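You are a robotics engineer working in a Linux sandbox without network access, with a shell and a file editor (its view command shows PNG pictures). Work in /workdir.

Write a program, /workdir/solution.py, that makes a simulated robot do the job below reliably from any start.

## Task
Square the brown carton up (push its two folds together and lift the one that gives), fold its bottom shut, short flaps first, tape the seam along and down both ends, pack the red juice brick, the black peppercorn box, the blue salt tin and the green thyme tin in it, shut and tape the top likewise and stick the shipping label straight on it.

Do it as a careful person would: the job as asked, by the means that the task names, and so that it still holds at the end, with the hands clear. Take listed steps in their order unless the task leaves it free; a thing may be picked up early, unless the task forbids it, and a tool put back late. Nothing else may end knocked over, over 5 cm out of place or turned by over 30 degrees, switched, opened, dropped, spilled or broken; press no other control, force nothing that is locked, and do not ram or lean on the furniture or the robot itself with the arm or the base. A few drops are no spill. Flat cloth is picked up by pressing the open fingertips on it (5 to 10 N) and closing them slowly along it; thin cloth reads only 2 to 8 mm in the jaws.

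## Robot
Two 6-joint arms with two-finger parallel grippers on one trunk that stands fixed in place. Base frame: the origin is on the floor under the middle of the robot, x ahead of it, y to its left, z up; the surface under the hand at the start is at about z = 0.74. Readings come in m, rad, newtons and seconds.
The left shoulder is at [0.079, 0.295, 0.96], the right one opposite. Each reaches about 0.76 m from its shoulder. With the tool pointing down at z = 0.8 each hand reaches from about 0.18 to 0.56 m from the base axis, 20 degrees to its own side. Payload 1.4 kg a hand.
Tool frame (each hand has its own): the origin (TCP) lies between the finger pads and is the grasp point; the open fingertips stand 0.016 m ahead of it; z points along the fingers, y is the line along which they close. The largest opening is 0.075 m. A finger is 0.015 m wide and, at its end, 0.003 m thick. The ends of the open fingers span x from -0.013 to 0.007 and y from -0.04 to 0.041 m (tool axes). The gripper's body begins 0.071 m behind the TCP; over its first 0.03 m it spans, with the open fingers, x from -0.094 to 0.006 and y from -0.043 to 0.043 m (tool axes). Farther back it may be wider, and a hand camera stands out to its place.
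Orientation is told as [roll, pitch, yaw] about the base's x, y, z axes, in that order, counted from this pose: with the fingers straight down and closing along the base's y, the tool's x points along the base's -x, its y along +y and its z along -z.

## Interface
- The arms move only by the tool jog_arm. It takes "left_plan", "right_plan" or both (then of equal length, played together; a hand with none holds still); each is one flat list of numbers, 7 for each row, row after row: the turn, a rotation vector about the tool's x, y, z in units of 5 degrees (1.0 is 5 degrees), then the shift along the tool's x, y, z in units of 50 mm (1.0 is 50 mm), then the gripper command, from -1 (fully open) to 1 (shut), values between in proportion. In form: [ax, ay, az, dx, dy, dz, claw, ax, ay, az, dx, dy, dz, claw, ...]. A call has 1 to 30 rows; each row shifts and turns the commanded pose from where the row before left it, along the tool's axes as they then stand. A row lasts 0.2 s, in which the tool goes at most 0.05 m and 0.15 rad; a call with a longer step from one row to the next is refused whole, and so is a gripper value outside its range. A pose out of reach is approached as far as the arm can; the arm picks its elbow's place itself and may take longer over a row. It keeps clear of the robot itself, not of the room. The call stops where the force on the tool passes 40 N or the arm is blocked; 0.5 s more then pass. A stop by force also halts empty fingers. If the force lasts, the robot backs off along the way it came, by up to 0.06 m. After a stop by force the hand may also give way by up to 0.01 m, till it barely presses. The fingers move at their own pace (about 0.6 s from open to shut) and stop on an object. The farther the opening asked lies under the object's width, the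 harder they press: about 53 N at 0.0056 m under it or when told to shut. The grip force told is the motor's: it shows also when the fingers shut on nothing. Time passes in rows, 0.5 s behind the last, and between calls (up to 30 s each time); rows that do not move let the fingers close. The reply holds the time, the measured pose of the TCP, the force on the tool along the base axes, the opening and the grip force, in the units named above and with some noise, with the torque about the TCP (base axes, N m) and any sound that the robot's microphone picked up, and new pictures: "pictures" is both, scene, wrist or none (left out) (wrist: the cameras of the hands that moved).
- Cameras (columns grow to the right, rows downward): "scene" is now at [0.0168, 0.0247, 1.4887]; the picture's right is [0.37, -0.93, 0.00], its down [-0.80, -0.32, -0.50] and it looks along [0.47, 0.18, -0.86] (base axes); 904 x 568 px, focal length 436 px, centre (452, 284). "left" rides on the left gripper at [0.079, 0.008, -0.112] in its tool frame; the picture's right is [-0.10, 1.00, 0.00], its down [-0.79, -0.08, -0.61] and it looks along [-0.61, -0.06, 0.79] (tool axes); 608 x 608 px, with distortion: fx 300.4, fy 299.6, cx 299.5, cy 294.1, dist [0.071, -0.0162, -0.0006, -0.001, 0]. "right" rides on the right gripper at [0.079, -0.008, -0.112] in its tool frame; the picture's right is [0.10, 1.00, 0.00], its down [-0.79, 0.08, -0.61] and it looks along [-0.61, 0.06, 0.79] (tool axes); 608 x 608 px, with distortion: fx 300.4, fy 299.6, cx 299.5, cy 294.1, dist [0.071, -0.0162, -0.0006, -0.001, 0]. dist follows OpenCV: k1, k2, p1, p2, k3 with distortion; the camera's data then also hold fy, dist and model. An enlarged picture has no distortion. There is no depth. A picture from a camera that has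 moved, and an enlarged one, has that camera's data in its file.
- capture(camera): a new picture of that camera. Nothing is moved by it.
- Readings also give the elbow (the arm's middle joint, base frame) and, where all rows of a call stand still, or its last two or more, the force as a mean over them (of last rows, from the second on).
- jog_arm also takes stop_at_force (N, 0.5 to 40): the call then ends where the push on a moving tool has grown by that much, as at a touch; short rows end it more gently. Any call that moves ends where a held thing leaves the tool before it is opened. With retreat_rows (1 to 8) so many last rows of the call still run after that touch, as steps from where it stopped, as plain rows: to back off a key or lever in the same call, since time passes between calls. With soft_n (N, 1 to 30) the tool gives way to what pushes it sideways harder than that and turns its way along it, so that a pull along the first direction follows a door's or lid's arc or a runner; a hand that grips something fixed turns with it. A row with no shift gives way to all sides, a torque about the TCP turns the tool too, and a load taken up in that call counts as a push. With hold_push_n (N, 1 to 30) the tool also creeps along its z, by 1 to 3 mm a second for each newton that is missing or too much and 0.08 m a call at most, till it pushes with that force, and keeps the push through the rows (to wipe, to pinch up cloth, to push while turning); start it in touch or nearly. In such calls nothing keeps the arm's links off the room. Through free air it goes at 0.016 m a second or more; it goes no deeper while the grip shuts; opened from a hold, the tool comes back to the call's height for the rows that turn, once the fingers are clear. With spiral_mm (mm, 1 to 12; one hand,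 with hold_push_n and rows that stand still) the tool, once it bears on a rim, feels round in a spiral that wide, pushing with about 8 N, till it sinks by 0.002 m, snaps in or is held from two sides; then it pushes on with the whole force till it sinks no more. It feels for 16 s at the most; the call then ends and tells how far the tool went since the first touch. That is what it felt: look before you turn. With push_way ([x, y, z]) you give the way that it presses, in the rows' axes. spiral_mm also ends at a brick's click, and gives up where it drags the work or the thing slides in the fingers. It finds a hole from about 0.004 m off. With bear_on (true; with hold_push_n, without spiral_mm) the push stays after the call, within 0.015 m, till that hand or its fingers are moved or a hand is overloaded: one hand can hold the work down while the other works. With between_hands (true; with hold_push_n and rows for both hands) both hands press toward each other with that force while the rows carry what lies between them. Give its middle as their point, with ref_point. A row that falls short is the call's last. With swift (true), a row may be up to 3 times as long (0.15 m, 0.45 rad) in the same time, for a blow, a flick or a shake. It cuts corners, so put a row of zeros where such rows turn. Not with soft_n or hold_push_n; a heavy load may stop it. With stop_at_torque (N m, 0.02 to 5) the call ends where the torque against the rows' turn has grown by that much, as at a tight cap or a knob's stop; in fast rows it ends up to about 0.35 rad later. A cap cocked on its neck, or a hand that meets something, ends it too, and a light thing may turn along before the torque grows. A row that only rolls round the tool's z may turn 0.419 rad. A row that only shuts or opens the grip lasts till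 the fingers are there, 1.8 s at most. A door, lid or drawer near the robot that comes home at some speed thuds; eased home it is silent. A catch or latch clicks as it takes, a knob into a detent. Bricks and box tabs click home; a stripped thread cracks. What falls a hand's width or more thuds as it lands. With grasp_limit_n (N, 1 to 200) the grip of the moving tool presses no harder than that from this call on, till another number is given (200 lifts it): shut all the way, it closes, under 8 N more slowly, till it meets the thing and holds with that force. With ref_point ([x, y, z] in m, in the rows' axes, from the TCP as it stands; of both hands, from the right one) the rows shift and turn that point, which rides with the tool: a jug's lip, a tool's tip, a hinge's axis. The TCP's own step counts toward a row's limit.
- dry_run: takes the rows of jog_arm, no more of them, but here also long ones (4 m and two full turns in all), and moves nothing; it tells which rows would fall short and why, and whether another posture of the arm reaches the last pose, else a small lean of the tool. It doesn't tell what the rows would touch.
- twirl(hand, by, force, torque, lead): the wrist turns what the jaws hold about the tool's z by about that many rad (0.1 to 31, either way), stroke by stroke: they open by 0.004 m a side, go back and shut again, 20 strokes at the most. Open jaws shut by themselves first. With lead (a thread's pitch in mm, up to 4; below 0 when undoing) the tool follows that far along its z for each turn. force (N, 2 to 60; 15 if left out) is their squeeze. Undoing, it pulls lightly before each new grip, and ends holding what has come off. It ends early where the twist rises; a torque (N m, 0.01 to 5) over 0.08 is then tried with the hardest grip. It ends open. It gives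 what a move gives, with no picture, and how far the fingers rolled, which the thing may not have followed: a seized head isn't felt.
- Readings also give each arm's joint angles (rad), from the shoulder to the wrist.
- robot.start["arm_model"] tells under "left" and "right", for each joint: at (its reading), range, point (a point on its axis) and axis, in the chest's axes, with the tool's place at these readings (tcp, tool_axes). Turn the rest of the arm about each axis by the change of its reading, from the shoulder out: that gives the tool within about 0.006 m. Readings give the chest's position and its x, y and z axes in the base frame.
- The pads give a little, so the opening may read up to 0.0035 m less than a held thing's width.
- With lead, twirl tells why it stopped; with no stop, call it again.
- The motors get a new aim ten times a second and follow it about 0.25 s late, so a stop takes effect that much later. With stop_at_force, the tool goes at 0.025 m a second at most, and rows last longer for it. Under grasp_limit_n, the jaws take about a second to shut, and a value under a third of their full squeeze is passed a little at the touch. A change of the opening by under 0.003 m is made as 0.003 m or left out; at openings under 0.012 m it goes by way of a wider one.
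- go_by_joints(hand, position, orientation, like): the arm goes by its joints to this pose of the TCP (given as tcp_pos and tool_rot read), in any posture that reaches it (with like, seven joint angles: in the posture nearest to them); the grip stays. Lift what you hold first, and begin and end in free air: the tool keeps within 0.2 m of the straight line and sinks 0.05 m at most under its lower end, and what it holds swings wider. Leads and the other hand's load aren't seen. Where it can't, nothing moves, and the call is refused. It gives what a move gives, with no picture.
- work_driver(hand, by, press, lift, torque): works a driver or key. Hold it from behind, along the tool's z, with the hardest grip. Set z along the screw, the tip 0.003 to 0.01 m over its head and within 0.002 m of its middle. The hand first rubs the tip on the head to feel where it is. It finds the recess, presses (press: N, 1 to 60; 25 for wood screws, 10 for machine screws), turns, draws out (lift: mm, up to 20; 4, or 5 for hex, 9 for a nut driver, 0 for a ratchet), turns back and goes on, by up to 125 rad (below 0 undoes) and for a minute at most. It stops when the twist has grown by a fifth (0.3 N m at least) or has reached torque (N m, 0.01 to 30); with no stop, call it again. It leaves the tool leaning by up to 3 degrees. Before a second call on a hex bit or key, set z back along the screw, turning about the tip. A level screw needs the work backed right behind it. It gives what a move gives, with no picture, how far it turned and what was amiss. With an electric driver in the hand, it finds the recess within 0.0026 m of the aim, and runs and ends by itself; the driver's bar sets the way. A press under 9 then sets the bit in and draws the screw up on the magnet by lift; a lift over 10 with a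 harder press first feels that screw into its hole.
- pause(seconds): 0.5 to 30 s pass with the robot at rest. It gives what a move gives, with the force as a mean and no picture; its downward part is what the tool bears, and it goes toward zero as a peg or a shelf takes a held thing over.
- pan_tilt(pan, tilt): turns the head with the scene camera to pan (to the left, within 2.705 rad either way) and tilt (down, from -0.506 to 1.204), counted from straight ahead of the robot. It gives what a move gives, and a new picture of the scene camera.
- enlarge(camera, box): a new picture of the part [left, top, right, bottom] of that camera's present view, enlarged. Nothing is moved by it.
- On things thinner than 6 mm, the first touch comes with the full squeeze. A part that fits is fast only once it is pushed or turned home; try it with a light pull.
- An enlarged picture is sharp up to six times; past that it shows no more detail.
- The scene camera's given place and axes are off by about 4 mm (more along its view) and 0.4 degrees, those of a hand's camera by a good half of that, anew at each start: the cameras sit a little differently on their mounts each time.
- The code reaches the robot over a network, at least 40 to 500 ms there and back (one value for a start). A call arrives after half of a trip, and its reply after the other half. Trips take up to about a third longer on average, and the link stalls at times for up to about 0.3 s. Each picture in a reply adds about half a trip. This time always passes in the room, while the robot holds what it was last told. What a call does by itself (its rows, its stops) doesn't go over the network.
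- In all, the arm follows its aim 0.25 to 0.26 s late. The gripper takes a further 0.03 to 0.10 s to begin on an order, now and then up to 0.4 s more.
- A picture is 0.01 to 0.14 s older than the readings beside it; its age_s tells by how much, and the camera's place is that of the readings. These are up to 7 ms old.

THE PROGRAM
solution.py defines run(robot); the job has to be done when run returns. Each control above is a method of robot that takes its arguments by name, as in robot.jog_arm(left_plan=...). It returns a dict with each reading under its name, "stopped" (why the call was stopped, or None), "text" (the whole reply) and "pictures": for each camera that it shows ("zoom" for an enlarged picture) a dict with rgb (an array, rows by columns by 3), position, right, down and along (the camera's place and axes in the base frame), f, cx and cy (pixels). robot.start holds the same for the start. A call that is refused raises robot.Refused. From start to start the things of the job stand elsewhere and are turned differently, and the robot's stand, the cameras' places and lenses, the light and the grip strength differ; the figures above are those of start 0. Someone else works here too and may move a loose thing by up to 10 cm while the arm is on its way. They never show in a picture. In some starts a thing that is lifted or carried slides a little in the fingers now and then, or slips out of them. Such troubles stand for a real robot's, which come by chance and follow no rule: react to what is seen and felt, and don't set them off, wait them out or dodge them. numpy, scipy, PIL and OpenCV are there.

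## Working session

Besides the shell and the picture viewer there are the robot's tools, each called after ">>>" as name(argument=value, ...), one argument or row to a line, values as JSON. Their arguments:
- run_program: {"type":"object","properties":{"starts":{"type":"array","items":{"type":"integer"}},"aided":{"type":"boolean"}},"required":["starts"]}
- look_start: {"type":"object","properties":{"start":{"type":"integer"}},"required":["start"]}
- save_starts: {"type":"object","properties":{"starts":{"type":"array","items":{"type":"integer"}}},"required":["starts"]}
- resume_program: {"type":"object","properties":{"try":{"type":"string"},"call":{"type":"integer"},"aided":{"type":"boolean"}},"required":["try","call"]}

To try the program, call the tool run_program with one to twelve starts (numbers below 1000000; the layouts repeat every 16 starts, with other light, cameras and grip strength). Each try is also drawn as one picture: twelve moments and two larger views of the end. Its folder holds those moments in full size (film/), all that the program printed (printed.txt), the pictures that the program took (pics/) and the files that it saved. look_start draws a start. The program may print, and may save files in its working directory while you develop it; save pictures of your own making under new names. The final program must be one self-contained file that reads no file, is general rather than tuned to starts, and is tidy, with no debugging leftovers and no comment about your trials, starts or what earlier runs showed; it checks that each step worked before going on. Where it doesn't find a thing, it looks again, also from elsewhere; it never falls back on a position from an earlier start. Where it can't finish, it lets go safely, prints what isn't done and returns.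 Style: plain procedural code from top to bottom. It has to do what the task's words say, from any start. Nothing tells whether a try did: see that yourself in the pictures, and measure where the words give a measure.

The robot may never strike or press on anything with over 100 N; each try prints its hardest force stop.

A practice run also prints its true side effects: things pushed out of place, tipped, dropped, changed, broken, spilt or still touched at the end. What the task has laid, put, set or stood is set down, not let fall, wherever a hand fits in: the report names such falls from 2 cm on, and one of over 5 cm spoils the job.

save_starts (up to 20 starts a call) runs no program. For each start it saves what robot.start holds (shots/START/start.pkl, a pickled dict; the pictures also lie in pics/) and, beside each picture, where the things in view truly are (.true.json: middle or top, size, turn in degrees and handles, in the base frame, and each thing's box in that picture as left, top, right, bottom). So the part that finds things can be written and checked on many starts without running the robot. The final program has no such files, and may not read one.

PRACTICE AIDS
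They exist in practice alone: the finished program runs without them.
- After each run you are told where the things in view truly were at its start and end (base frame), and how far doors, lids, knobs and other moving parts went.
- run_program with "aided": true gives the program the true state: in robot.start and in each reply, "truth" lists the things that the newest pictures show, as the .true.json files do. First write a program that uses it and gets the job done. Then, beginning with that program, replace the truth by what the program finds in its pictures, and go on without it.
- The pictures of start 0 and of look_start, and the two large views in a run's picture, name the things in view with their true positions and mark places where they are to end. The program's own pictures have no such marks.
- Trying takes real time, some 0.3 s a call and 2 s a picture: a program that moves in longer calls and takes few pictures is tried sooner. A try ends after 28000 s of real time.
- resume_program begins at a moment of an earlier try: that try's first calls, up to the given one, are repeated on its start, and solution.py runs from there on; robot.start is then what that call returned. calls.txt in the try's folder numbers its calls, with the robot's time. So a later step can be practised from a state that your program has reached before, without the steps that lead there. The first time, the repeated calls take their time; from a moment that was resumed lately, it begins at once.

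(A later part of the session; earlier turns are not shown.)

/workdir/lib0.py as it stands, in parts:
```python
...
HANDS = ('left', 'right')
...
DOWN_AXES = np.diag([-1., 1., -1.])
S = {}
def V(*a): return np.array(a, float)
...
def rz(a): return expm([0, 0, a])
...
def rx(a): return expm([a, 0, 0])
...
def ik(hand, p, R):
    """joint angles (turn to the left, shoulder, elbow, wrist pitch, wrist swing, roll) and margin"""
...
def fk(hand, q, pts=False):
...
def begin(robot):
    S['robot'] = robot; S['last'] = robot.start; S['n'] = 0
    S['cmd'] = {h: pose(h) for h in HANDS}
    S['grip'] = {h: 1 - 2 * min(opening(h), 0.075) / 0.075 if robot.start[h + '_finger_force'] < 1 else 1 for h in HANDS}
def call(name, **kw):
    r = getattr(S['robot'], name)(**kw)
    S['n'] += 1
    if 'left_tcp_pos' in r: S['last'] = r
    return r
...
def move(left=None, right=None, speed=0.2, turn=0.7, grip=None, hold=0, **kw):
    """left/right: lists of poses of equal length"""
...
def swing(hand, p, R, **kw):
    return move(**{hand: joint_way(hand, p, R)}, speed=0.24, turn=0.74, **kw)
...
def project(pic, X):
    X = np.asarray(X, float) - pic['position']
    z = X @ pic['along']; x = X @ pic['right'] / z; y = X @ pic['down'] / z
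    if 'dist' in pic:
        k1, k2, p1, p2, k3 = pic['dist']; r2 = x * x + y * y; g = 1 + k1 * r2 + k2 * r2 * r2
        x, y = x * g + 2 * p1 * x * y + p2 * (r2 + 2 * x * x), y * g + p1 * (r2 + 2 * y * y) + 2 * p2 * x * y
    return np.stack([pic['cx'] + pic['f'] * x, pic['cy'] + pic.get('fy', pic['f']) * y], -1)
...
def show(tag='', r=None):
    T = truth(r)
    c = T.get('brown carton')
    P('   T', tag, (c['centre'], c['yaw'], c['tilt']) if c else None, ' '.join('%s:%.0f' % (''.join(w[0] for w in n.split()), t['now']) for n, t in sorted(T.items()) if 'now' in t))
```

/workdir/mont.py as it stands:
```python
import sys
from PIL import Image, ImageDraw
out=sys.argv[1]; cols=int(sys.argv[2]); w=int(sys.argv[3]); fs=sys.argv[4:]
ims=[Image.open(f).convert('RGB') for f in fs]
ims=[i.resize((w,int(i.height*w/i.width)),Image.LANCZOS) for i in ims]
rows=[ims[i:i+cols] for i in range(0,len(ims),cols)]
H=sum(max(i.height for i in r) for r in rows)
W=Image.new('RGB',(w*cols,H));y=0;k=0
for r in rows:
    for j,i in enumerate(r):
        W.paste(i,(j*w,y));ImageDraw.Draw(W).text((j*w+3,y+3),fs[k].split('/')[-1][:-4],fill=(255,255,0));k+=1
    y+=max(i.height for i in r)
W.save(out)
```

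```bash
cd /workdir; R=$(ls -d runs/* | tail -1); cat $R/log.txt; python3 mont.py v/a.png 4 450 $(ls $R/pics/*.png | grep -v 000_ | head -8);  python3 mont.py v/b.png 3 560 $(ls $R/pics/*zoom.png | tail -3)
```

```text
#1 t=3.0 r p=[ 0.3537 -0.3006  0.9684] e=[ 3.7 -0.6 -1.6] er=[-0.  -0.1 -0.4] F=[ 1.   0.6 -0.4] o=0.0749 right joints allow a turn about the tool's z of: [2.094, -2.094]
#2 t=8.2 r p=[ 0.5092 -0.3874  0.8284] e=[-3.6  2.1  2.4] er=[-0.5  0.4  0.7] F=[0.9 0.1 0. ] o=0.0749 right joints allow a turn about the tool's z of: [0.175, -3.84]
#5 t=13.9 r p=[ 0.353  -0.3003  0.9676] e=[ 3.  -0.3 -2.4] er=[ 0.4 -0.3 -0.7] F=[ 3.3 -1.2  0.7] o=0.0749 right joints allow a turn about the tool's z of: [2.094, -2.094]
#6 t=18.7 r p=[ 0.5286 -0.3193  0.8678] e=[-2.3 -0.2  2.8] er=[ 0.5 -0.   0.1] F=[-11.   -3.1  -0.9] o=0.0749 right joints allow a turn about the tool's z of: [0.524, -3.665]
#9 t=23.8 r p=[ 0.3531 -0.2999  0.9684] e=[ 3.1  0.1 -1.6] er=[-0.5 -0.2 -0.4] F=[2.7 2.5 0.1] o=0.0749 right joints allow a turn about the tool's z of: [2.094, -2.094]
#10 t=28.6 r p=[ 0.5318 -0.3456  0.8671] e=[-1.9  0.5  4.6] er=[-0.7  0.1 -0.2] F=[ 1.7 -0.2  1. ] o=0.0749 right joints allow a turn about the tool's z of: [1.222, -0.349]
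#13 t=34.0 r p=[ 0.3519 -0.2996  0.9689] e=[ 1.9  0.4 -1.1] er=[ 0.7 -0.2  0.3] F=[ 6.7 -0.1  1.8] o=0.0749 right joints allow a turn about the tool's z of: [2.094, -2.094]
#14 t=37.6 r p=[ 0.4251 -0.4167  0.8671] e=[-2.9  1.7  1.1] er=[-0.6  0.2  0.7] F=[-4.   1.8  0.5] o=0.0749 right joints allow a turn about the tool's z of: [0.873, -3.316]
#17 t=41.7 r p=[ 0.3521 -0.2985  0.9671] e=[ 2.1  1.5 -2.9] er=[ 0.4 -0.3 -0.6] F=[ 0.7 -1.8 -0.7] o=0.0749 right joints allow a turn about the tool's z of: [2.094, -2.094]
#18 t=44.1 r p=[ 0.3548 -0.08    0.9018] e=[-5.2  0.   1.8] er=[0.4 0.6 0.5] F=[-5.9 -4.5 -1.7] o=0.0749 right joints allow a turn about the tool's z of: [1.396, -2.793]
#19 t=49.5 l p=[0.3627 0.0769 1.0061] e=[ 3.   1.  -2.6] er=[0.4 1.1 0.7] F=[5.2 0.5 0.4] o=0.0749 left joints allow a turn about the tool's z of: [1.571, -2.618]
#22 t=54.3 r p=[ 0.3592 -0.0792  0.8965] e=[-0.8  0.8 -3.5] er=[-0.4  0.5 -0.9] F=[ 2.3  1.8 -1.5] o=0.0749 right joints allow a turn about the tool's z of: [2.967, -1.222]
#25 t=56.5 r p=[ 0.3594 -0.0789  0.8964] e=[-0.6  1.1 -3.6] er=[-0.3  0.4 -0.6] F=[ 1.9  1.9 -0.4] o=0.0000 right joints allow a turn about the tool's z of: [2.967, -1.222]
```

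View /workdir/v/a.png

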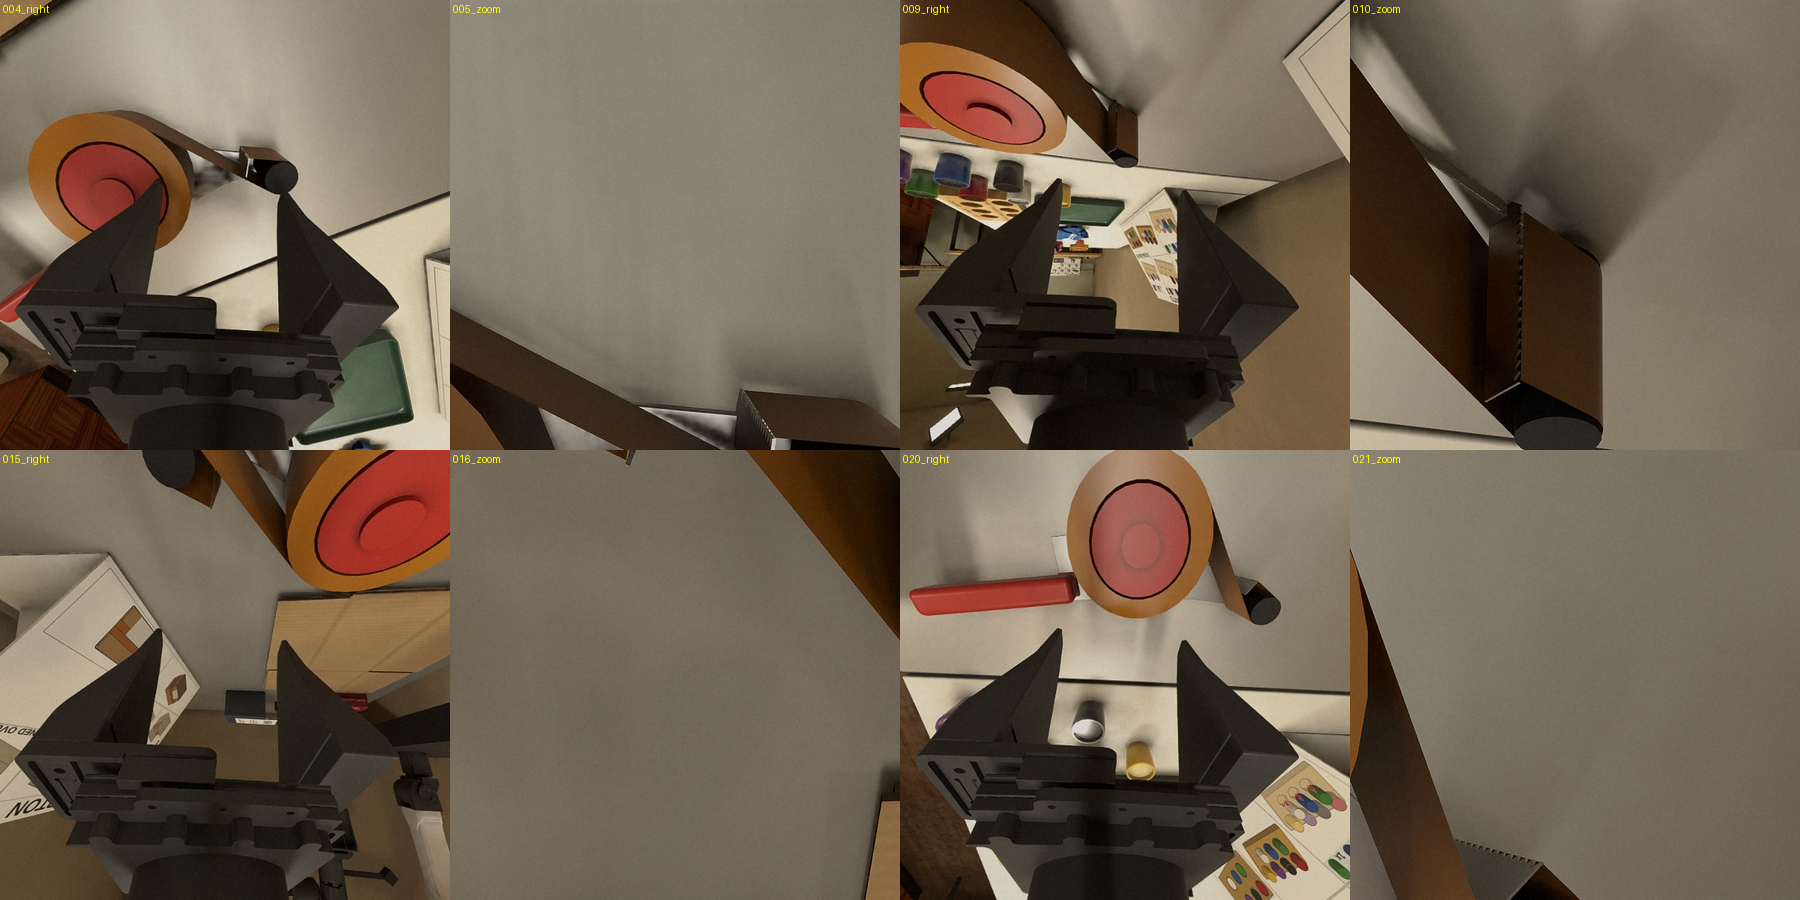

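View /workdir/v/b.png

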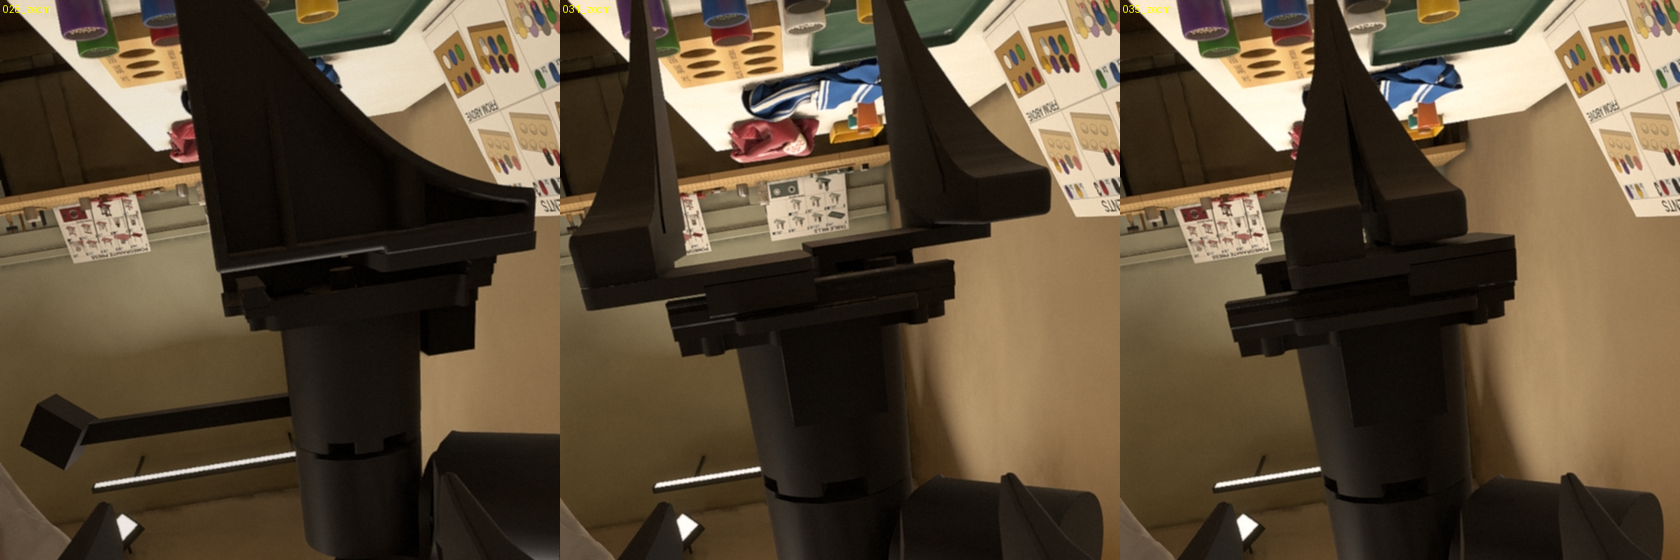

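```bash
cd /workdir; cat > dv.py <<'E'
import json
exec(open('/workdir/lib0.py').read())
def load(f):
    p=json.load(open(f[:-4]+'.json'))
    p={k:(np.array(v) if isinstance(v,list) else v) for k,v in p.items()}
    p['rgb']=cv2.imread(f)[:,:,::-1].copy(); return p
def ray(pic,uv):
    uv=np.asarray(uv,float)
    x=(uv[...,0]-pic['cx'])/pic['f'];y=(uv[...,1]-pic['cy'])/pic.get('fy',pic['f'])
    if 'dist' in pic:
        xy=cv2.undistortPoints(np.stack([x,y],-1).reshape(-1,1,2),np.eye(3),np.array(pic['dist'],float)).reshape(uv.shape);x,y=xy[...,0],xy[...,1]
    return pic['along']+x[...,None]*pic['right']+y[...,None]*pic['down']
def onplane(pic,uv,z):
    d=ray(pic,uv);return pic['position']+d*((z-pic['position'][2])/d[...,2])[...,None]
def rect(pic,o,ex,ey,w,h,res,grid=0.02):
    a,b=np.meshgrid((np.arange(w)-w/2)*res,-(np.arange(h)-h/2)*res)
    u=project(pic,o+a[...,None]*ex+b[...,None]*ey).astype(np.float32)
    im=cv2.remap(pic['rgb'],u[...,0],u[...,1],cv2.INTER_CUBIC)
    if grid:
        ov=im.copy()
        for k in range(-30,31):
            c=(0,255,255) if k else (255,255,0)
            cv2.line(ov,(int(w/2+k*grid/res),0),(int(w/2+k*grid/res),h),c,1);cv2.line(ov,(0,int(h/2+k*grid/res)),(w,int(h/2+k*grid/res)),c,1)
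        im=cv2.addWeighted(im,.75,ov,.25,0)
    return im
def save(f,im): cv2.imwrite(f,np.ascontiguousarray(im[:,:,::-1]))
E
python3 - <<'E'
exec(open('/workdir/dv.py').read())
A=rz(10*D);c=V(0.404,-0.381,0.795)
p=load('runs/003_start5/pics/005_zoom.png');q=load('runs/005_start5/pics/020_right.png');q2=load('runs/005_start5/pics/004_right.png')
save('v/a.png',np.vstack([rect(x,c,A[:,0],A[:,1],1200,520,0.0003) for x in (p,q,q2)]))
print(A.T@(V(0.315,-0.414,0.769)-c))
E
```

```text
[-0.0934 -0.017  -0.026 ]
```

View /workdir/v/a.png

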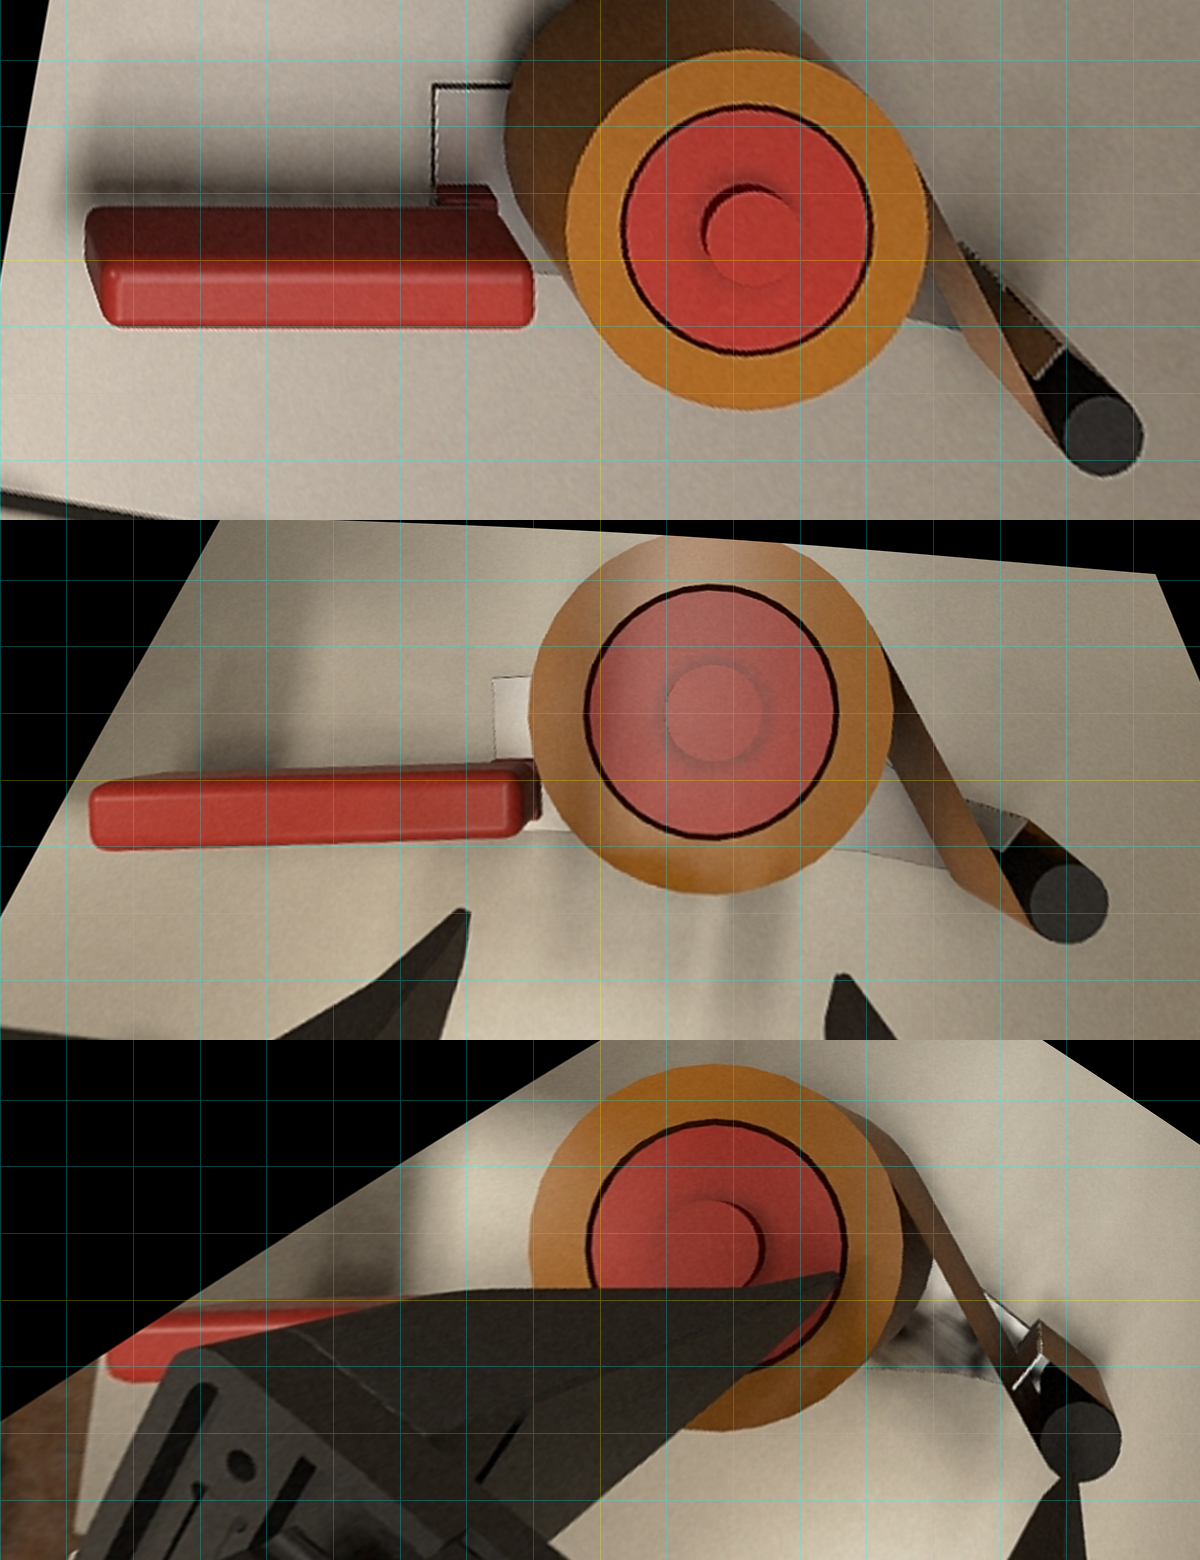

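```bash
cd /workdir; cat > x2.py <<'E'
def tip(p,R,y=0.0): return (np.array(p,float)-R@V(0,y,0.016),R)
def snap(tag=''):
    r=call('capture',camera='scene');show(tag,r);return r
def run(robot):
    begin(robot)
    call('pan_tilt',pan=0,tilt=1.0)
    c=V(0.391,-0.005,0.74);A=rz(3*D)
    W=lambda x,y,z:c+A@V(x,y,z)
    RL=A@rx(-30*D)@DOWN_AXES;RR=A@rx(50*D)@DOWN_AXES
    S['grip']['left']=1
    swing('left',*tip(W(0,0.125,0.06),RL))
    swing('right',*tip(W(0,-0.275,0.05),RR,-0.039))
    move(left=[tip(W(0,0.125,0.01),RL)],right=[tip(W(0,-0.275,0.01),RR,-0.039)],speed=0.08)
    for z in (0.004,-0.002,-0.006):
        move(left=[tip(W(0,0.125,z),RL)],right=[tip(W(0,-0.275,z),RR,-0.039)],speed=0.03,hold=2)
    move(left=[tip(W(0,0.108,-0.004),RL)],right=[tip(W(0,-0.255,-0.004),RR,-0.039)],speed=0.03)
    snap('touch')
    move(right=[tip(W(0,-0.235,-0.004),RR,-0.039)],speed=0.03)
    snap('under')
    for a in (10,20,35,50,70,90,105):
        move(right=[tip(W(0,-0.105-0.13*np.cos(a*D),0.13*np.sin(a*D)),RR,-0.039)],speed=0.06)
        show('nopic')
        snap(a)
    for a in (90,70,50,30):
        move(right=[tip(W(0,-0.105-0.13*np.cos(a*D),0.13*np.sin(a*D)),RR,-0.039)],speed=0.06)
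        snap(a)
E
cat lib0.py x2.py > solution.py; cat > last.sh <<'E'
R=$(ls -d runs/* | tail -1); echo $R; sed -e 's/\(left\|right\) joints allow.*\]//' $R/log.txt | tail -${1:-80}; tail -5 $R/printed.txt
E
```

```text
(no output)
```

>>> run_program(
  starts=[7],
  aided=true,
)

```text
start 7: the program ran to its end; ended at 32 s after 33 calls; force stops 0; side effects: none; picture: runs/006_start7/film.png
truly, at the start (base frame, m): brown carton middle [0.391, -0.005, 0.742], turned -87.0 degrees; red juice brick middle [0.306, 0.318, 0.758], turned 68.0 degrees; brown carton inside top [0.344, -0.008, 0.818], turned -87.0 degrees; black peppercorn box middle [0.524, 0.302, 0.755], turned 74.0 degrees; blue salt tin middle [0.318, 0.199, 0.76], turned 167.0 degrees; green thyme tin middle [0.189, 0.181, 0.759], turned -144.0 degrees; shipping label middle [0.549, 0.151, 0.815], turned -92.0 degrees; brown carton left bottom flap middle [0.302, 0.021, 0.748], turned to 0.0 degrees (shut 90.0, open 0.0); brown carton front bottom flap middle [0.3, -0.01, 0.742], turned to 0.0 degrees (shut 90.0, open 0.0); brown carton left wall middle [0.39, 0.025, 0.748], turned to 2.0 degrees (shut 90.0, open 0.0); brown carton back bottom flap middle [0.307, -0.159, 0.751], turned to 0.0 degrees (shut 90.0, open 0.0); brown carton back wall middle [0.398, -0.155, 0.751], turned to 178.0 degrees (shut 90.0, open 0.0); brown carton left top flap middle [0.477, 0.029, 0.748], turned to 0.0 degrees (shut 90.0, open 0.0); brown carton front top flap middle [0.482, -0.001, 0.742], turned to 0.0 degrees (shut 90.0, open 0.0); brown carton back top flap middle [0.489, -0.151, 0.751], turned to 0.0 degrees (shut 90.0, open 0.0); label feeder middle [0.575, 0.15, 0.777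], turned -92.0 degrees
truly, at the end (base frame, m): brown carton middle [0.391, -0.005, 0.742], turned -87.0 degrees; red juice brick middle [0.306, 0.318, 0.758], turned 68.0 degrees; brown carton inside top [0.344, -0.008, 0.818], turned -87.0 degrees; black peppercorn box middle [0.524, 0.302, 0.755], turned 74.0 degrees; blue salt tin middle [0.318, 0.199, 0.76], turned 167.0 degrees; green thyme tin middle [0.189, 0.181, 0.759], turned -144.0 degrees; shipping label middle [0.549, 0.151, 0.815], turned -92.0 degrees; brown carton left wall middle [0.39, 0.025, 0.748], turned to 2.0 degrees (shut 90.0, open 0.0); brown carton right wall middle [0.4, -0.185, 0.744], turned to 2.0 degrees (shut 90.0, open 0.0); brown carton back wall middle [0.398, -0.155, 0.751], turned to 178.0 degrees (shut 90.0, open 0.0); brown carton left bottom flap middle [0.302, 0.021, 0.748], turned to 0.0 degrees (shut 90.0, open 0.0); brown carton left top flap middle [0.477, 0.029, 0.748], turned to 0.0 degrees (shut 90.0, open 0.0); brown carton right bottom flap middle [0.312, -0.189, 0.744], turned to -0.0 degrees (shut 90.0, open 0.0); brown carton back bottom flap middle [0.307, -0.159, 0.751], turned to 0.0 degrees (shut 90.0, open 0.0); brown carton back top flap middle [0.489, -0.151, 0.751], turned to 0.0 degrees (shut 90.0, open 0.0); red tape gun middle [0.393, -0.343, 0.769], turned 25.0 degrees
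truly, parts that move: brown carton left bottom flap turns from 90 (shut) to 0 (open) degrees: 0 at the start, 0 to 0 on the way, 0 at the end; brown carton front bottom flap turns from 90 (shut) to 0 (open) degrees: 0 at the start, 0 to 0 on the way, 0 at the end; brown carton left wall turns from 90 (shut) to 0 (open) degrees: 2 at the start, 2 to 2 on the way, 2 at the end; brown carton back bottom flap turns from 90 (shut) to 0 (open) degrees: 0 at the start, 0 to 0 on the way, 0 at the end; brown carton back wall turns from 90 (shut) to 0 (open) degrees: 178 at the start, 178 to 178 on the way, 178 at the end; brown carton left top flap turns from 90 (shut) to 0 (open) degrees: 0 at the start, 0 to 0 on the way, 0 at the end; brown carton front top flap turns from 90 (shut) to 0 (open) degrees: 0 at the start, 0 to 0 on the way, 0 at the end; brown carton back top flap turns from 90 (shut) to 0 (open) degrees: 0 at the start, 0 to 0 on the way, 0 at the end
```

```bash
cd /workdir; bash last.sh; R=$(ls -d runs/* | tail -1); python3 mont.py v/a.png 3 560 $(ls $R/pics/*scene.png | tail -12)
```

```text
runs/006_start7
#2 t=4.4 l p=[0.3877 0.1291 0.8184] e=[3.7 1.3 4.5] er=[ 0.6 -0.8 -0.2] F=[-0.9  0.7  2.4] o=0.0000 
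#3 t=8.4 r p=[ 0.4066 -0.2668  0.8345] e=[1.9 0.  4.3] er=[-1.1 -0.3  0.1] F=[-1.6  1.5  2.5] o=0.0750 
#4 t=9.8 l p=[0.3869 0.129  0.7674] e=[2.9 1.2 3.5] er=[ 0.7 -0.5 -0.2] F=[0.8 0.3 2.1] o=0.0000 | r p=[ 0.4064 -0.2601  0.823 ] e=[ 1.7  6.7 32.8] er=[ 3.1  0.8 -1.7] F=[-4.   1.2 11.7] o=0.0744 
#5 t=11.0 l p=[0.3868 0.1288 0.7614] e=[2.8 1.  3.5] er=[ 0.7 -0.5 -0.2] F=[-0.3  0.   1.8] o=0.0000 | r p=[ 0.4083 -0.2583  0.822 ] e=[ 3.6  8.5 37.8] er=[ 4.1  0.8 -2.3] F=[-3.   0.7 12.6] o=0.0744 
#6 t=12.2 l p=[0.3876 0.1285 0.7557] e=[3.6 0.7 3.8] er=[ 0.7 -0.5 -0.2] F=[-0.2  0.1  1.4] o=0.0000 | r p=[ 0.4088 -0.2582  0.8215] e=[ 4.1  8.6 43.3] er=[ 4.5  1.1 -2.8] F=[-4.5  1.4 13.9] o=0.0741 
#7 t=13.3 l p=[0.3877 0.1286 0.7517] e=[3.7 0.8 3.8] er=[ 0.7 -0.5 -0.2] F=[ 0.9 -0.4  2.5] o=0.0000 | r p=[ 0.4088 -0.2582  0.8213] e=[ 4.1  8.6 47.1] er=[ 4.6  1.1 -2.9] F=[-3.5 -0.1 15.9] o=0.0741 
#8 t=14.7 l p=[0.3838 0.1125 0.7524] e=[-1.1  1.7  2.5] er=[ 0.4 -0.1 -0.2] F=[-3.4  1.5  1.7] o=0.0000 | r p=[ 0.4109 -0.2472  0.821 ] e=[ 7.2 -0.3 44.8] er=[ 4.6  1.8 -4. ] F=[ 3.2 -6.7 15.8] o=0.0741 
   T touch ([0.391, -0.005, 0.742], -87.0, 0) bbf:0 btf:0 bw:178 fbf:0 ftf:0 lbf:0 ltf:0 lw:2
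#10 t=16.2 r p=[ 0.4117 -0.2295  0.818 ] e=[ 9.1 -2.6 41.8] er=[ 4.1  1.2 -4. ] F=[ 3.7 -8.3 15.8] o=0.0741 
   T under ([0.391, -0.005, 0.742], -87.0, 0) bbf:0 btf:0 bw:178 fbf:0 ftf:0 lbf:0 ltf:0 lw:2
#12 t=17.5 r p=[ 0.4075 -0.2237  0.8174] e=[ 5.   1.2 14.7] er=[ 2.6  0.7 -2.2] F=[ 4.6 -3.2  4.9] o=0.0747 
   T nopic ([0.391, -0.005, 0.742], -87.0, 0) bbf:0 btf:0 bw:178 fbf:0 ftf:0 lbf:0 ltf:0 lw:2
   T 10 ([0.391, -0.005, 0.742], -87.0, 0) bbf:0 btf:0 bw:178 fbf:0 ftf:0 lbf:0 ltf:0 lw:2
#14 t=18.6 r p=[ 0.4062 -0.2187  0.8229] e=[ 4.   0.4 -1.7] er=[ 0.9 -0.1 -0.6] F=[ 5.7 -2.9 -2.7] o=0.0750 
   T nopic ([0.391, -0.005, 0.742], -87.0, 0) bbf:0 btf:0 bw:178 fbf:0 ftf:0 lbf:0 ltf:0 lw:2
   T 20 ([0.391, -0.005, 0.742], -87.0, 0) bbf:0 btf:0 bw:178 fbf:0 ftf:0 lbf:0 ltf:0 lw:2
#16 t=19.9 r p=[ 0.4021 -0.2042  0.8506] e=[ 0.7 -0.8 -4.1] er=[ 0.5  0.1 -0.2] F=[ 7.5 -3.9 -3.6] o=0.0750 
   T nopic ([0.391, -0.005, 0.742], -87.0, 0) bbf:0 btf:0 bw:178 fbf:0 ftf:0 lbf:0 ltf:0 lw:2
   T 35 ([0.391, -0.005, 0.742], -87.0, 0) bbf:0 btf:0 bw:178 fbf:0 ftf:0 lbf:0 ltf:0 lw:2
#18 t=21.2 r p=[ 0.4018 -0.1822  0.8757] e=[ 1.6 -1.7 -4. ] er=[ 0.2  0.  -0.1] F=[ 4.9 -2.7 -0.5] o=0.0750 
   T nopic ([0.391, -0.005, 0.742], -87.0, 0) bbf:0 btf:0 bw:178 fbf:0 ftf:0 lbf:0 ltf:0 lw:2
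   T 50 ([0.391, -0.005, 0.742], -87.0, 0) bbf:0 btf:0 bw:178 fbf:0 ftf:0 lbf:0 ltf:0 lw:2
#20 t=22.8 r p=[ 0.3979 -0.1424  0.8983] e=[-0.3 -0.9 -4. ] er=[ 0.1  0.6 -0. ] F=[ 3.1 -0.8 -0.6] o=0.0750 
   T nopic ([0.391, -0.005, 0.742], -87.0, 0) bbf:0 btf:0 bw:178 fbf:0 ftf:0 lbf:0 ltf:0 lw:2
   T 70 ([0.391, -0.005, 0.742], -87.0, 0) bbf:0 btf:0 bw:178 fbf:0 ftf:0 lbf:0 ltf:0 lw:2
#22 t=24.2 r p=[ 0.3962 -0.0982  0.907 ] e=[ 0.4 -1.1 -3.2] er=[ 0.3  0.6 -0. ] F=[ 4.2 -0.8 -1.7] o=0.0750 
   T nopic ([0.391, -0.005, 0.742], -87.0, 0) bbf:0 btf:0 bw:178 fbf:0 ftf:0 lbf:0 ltf:0 lw:2
   T 90 ([0.391, -0.005, 0.742], -87.0, 0) bbf:0 btf:0 bw:178 fbf:0 ftf:0 lbf:0 ltf:0 lw:2
#24 t=25.6 r p=[ 0.3949 -0.0648  0.9053] e=[ 0.8 -1.3 -0.4] er=[0.2 0.3 0.1] F=[ 3.2 -0.8  0.6] o=0.0750 
   T nopic ([0.391, -0.005, 0.742], -87.0, 0) bbf:0 btf:0 bw:178 fbf:0 ftf:0 lbf:0 ltf:0 lw:2
   T 105 ([0.391, -0.005, 0.742], -87.0, 0) bbf:0 btf:0 bw:178 fbf:0 ftf:0 lbf:0 ltf:0 lw:2
#26 t=26.9 r p=[ 0.394  -0.0965  0.9021] e=[-1.8  0.6 -8.1] er=[-0.8  0.9 -0.1] F=[ 2.   0.3 -2. ] o=0.0750 
   T 90 ([0.391, -0.005, 0.742], -87.0, 0) bbf:0 btf:0 bw:178 fbf:0 ftf:0 lbf:0 ltf:0 lw:2
#28 t=28.4 r p=[ 0.3966 -0.1412  0.9024] e=[-1.6  0.3  0.1] er=[-1.  -0.3 -0. ] F=[0.  1.5 0. ] o=0.0750 
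   T 70 ([0.391, -0.005, 0.742], -87.0, 0) bbf:0 btf:0 bw:178 fbf:0 ftf:0 lbf:0 ltf:0 lw:2
#30 t=29.9 r p=[ 0.398  -0.1796  0.8794] e=[-2.2  0.9 -0.3] er=[-1.  -0.1  0.1] F=[-5.   1.2  1.3] o=0.0750 
   T 50 ([0.391, -0.005, 0.742], -87.0, 0) bbf:0 btf:0 bw:178 fbf:0 ftf:0 lbf:0 ltf:0 lw:2
#32 t=31.4 r p=[ 0.3993 -0.2088  0.8463] e=[-2.4  0.7  1.1] er=[-0.5  0.1  0.1] F=[-6.6  1.8 -0.2] o=0.0750 
   T 30 ([0.391, -0.005, 0.742], -87.0, 0) bbf:0 btf:0 bw:178 fbf:0 ftf:0 lbf:0 ltf:0 lw:2
```

View /workdir/v/a.png

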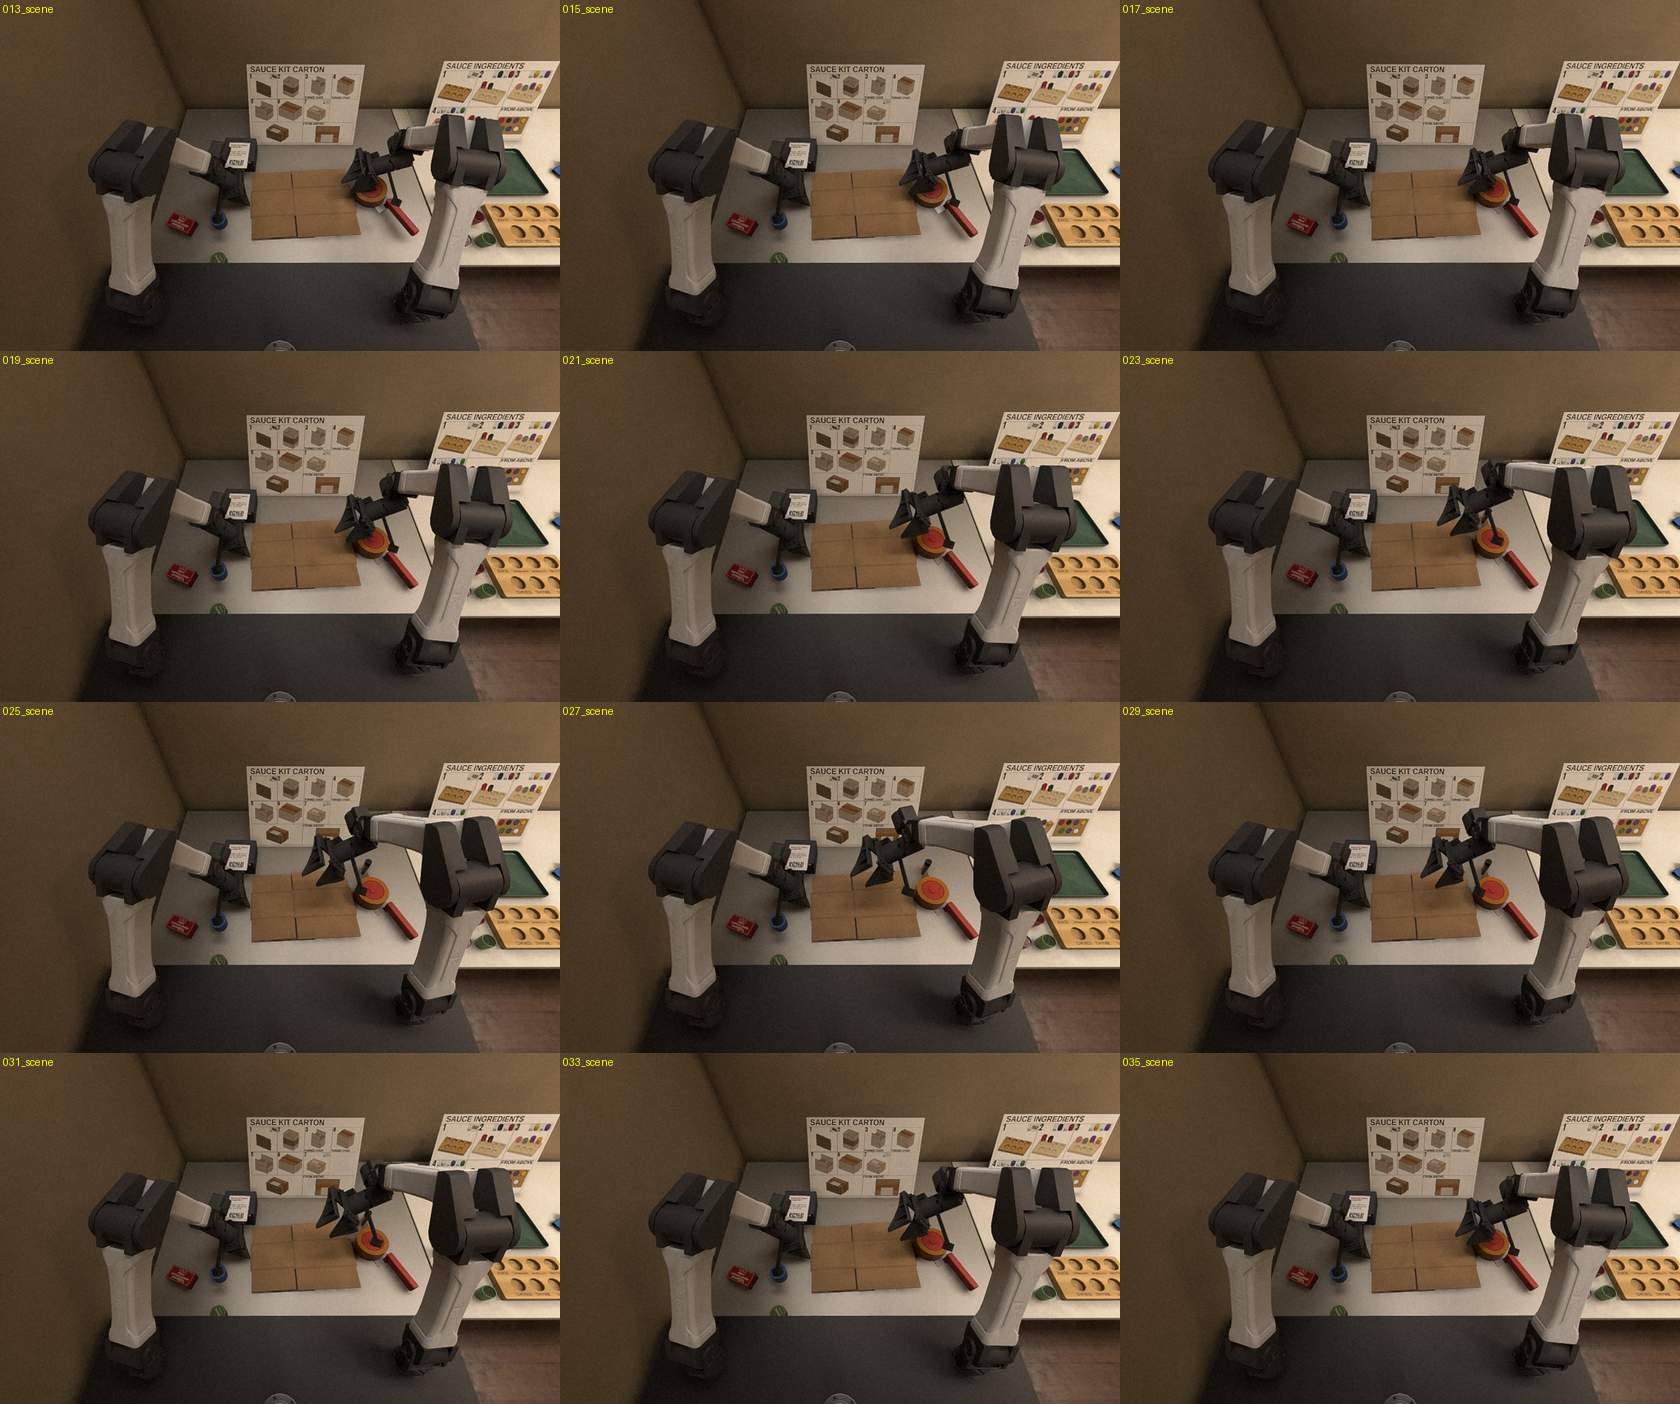

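```bash
cd /workdir; cat > x3.py <<'E'
def run(robot):
    begin(robot)
    ways={}
    for h in HANDS:
        a=ik(h,*S['cmd'][h])[0];b=V(0,-0.35,1.5,1.25,0,0)
        ways[h]=[fk(h,a+(b-a)*(k+1)/12) for k in range(12)]
    move(**ways,speed=0.24,turn=0.74,pictures='wrist')
    out=[]
    for pan in (-0.55,0.0,0.4):
        r=call('pan_tilt',pan=pan,tilt=0.95);out.append(r['truth'])
    pickle.dump(out,open('truth.pkl','wb'))
E
cat lib0.py x3.py > solution.py
```

```text
(no output)
```

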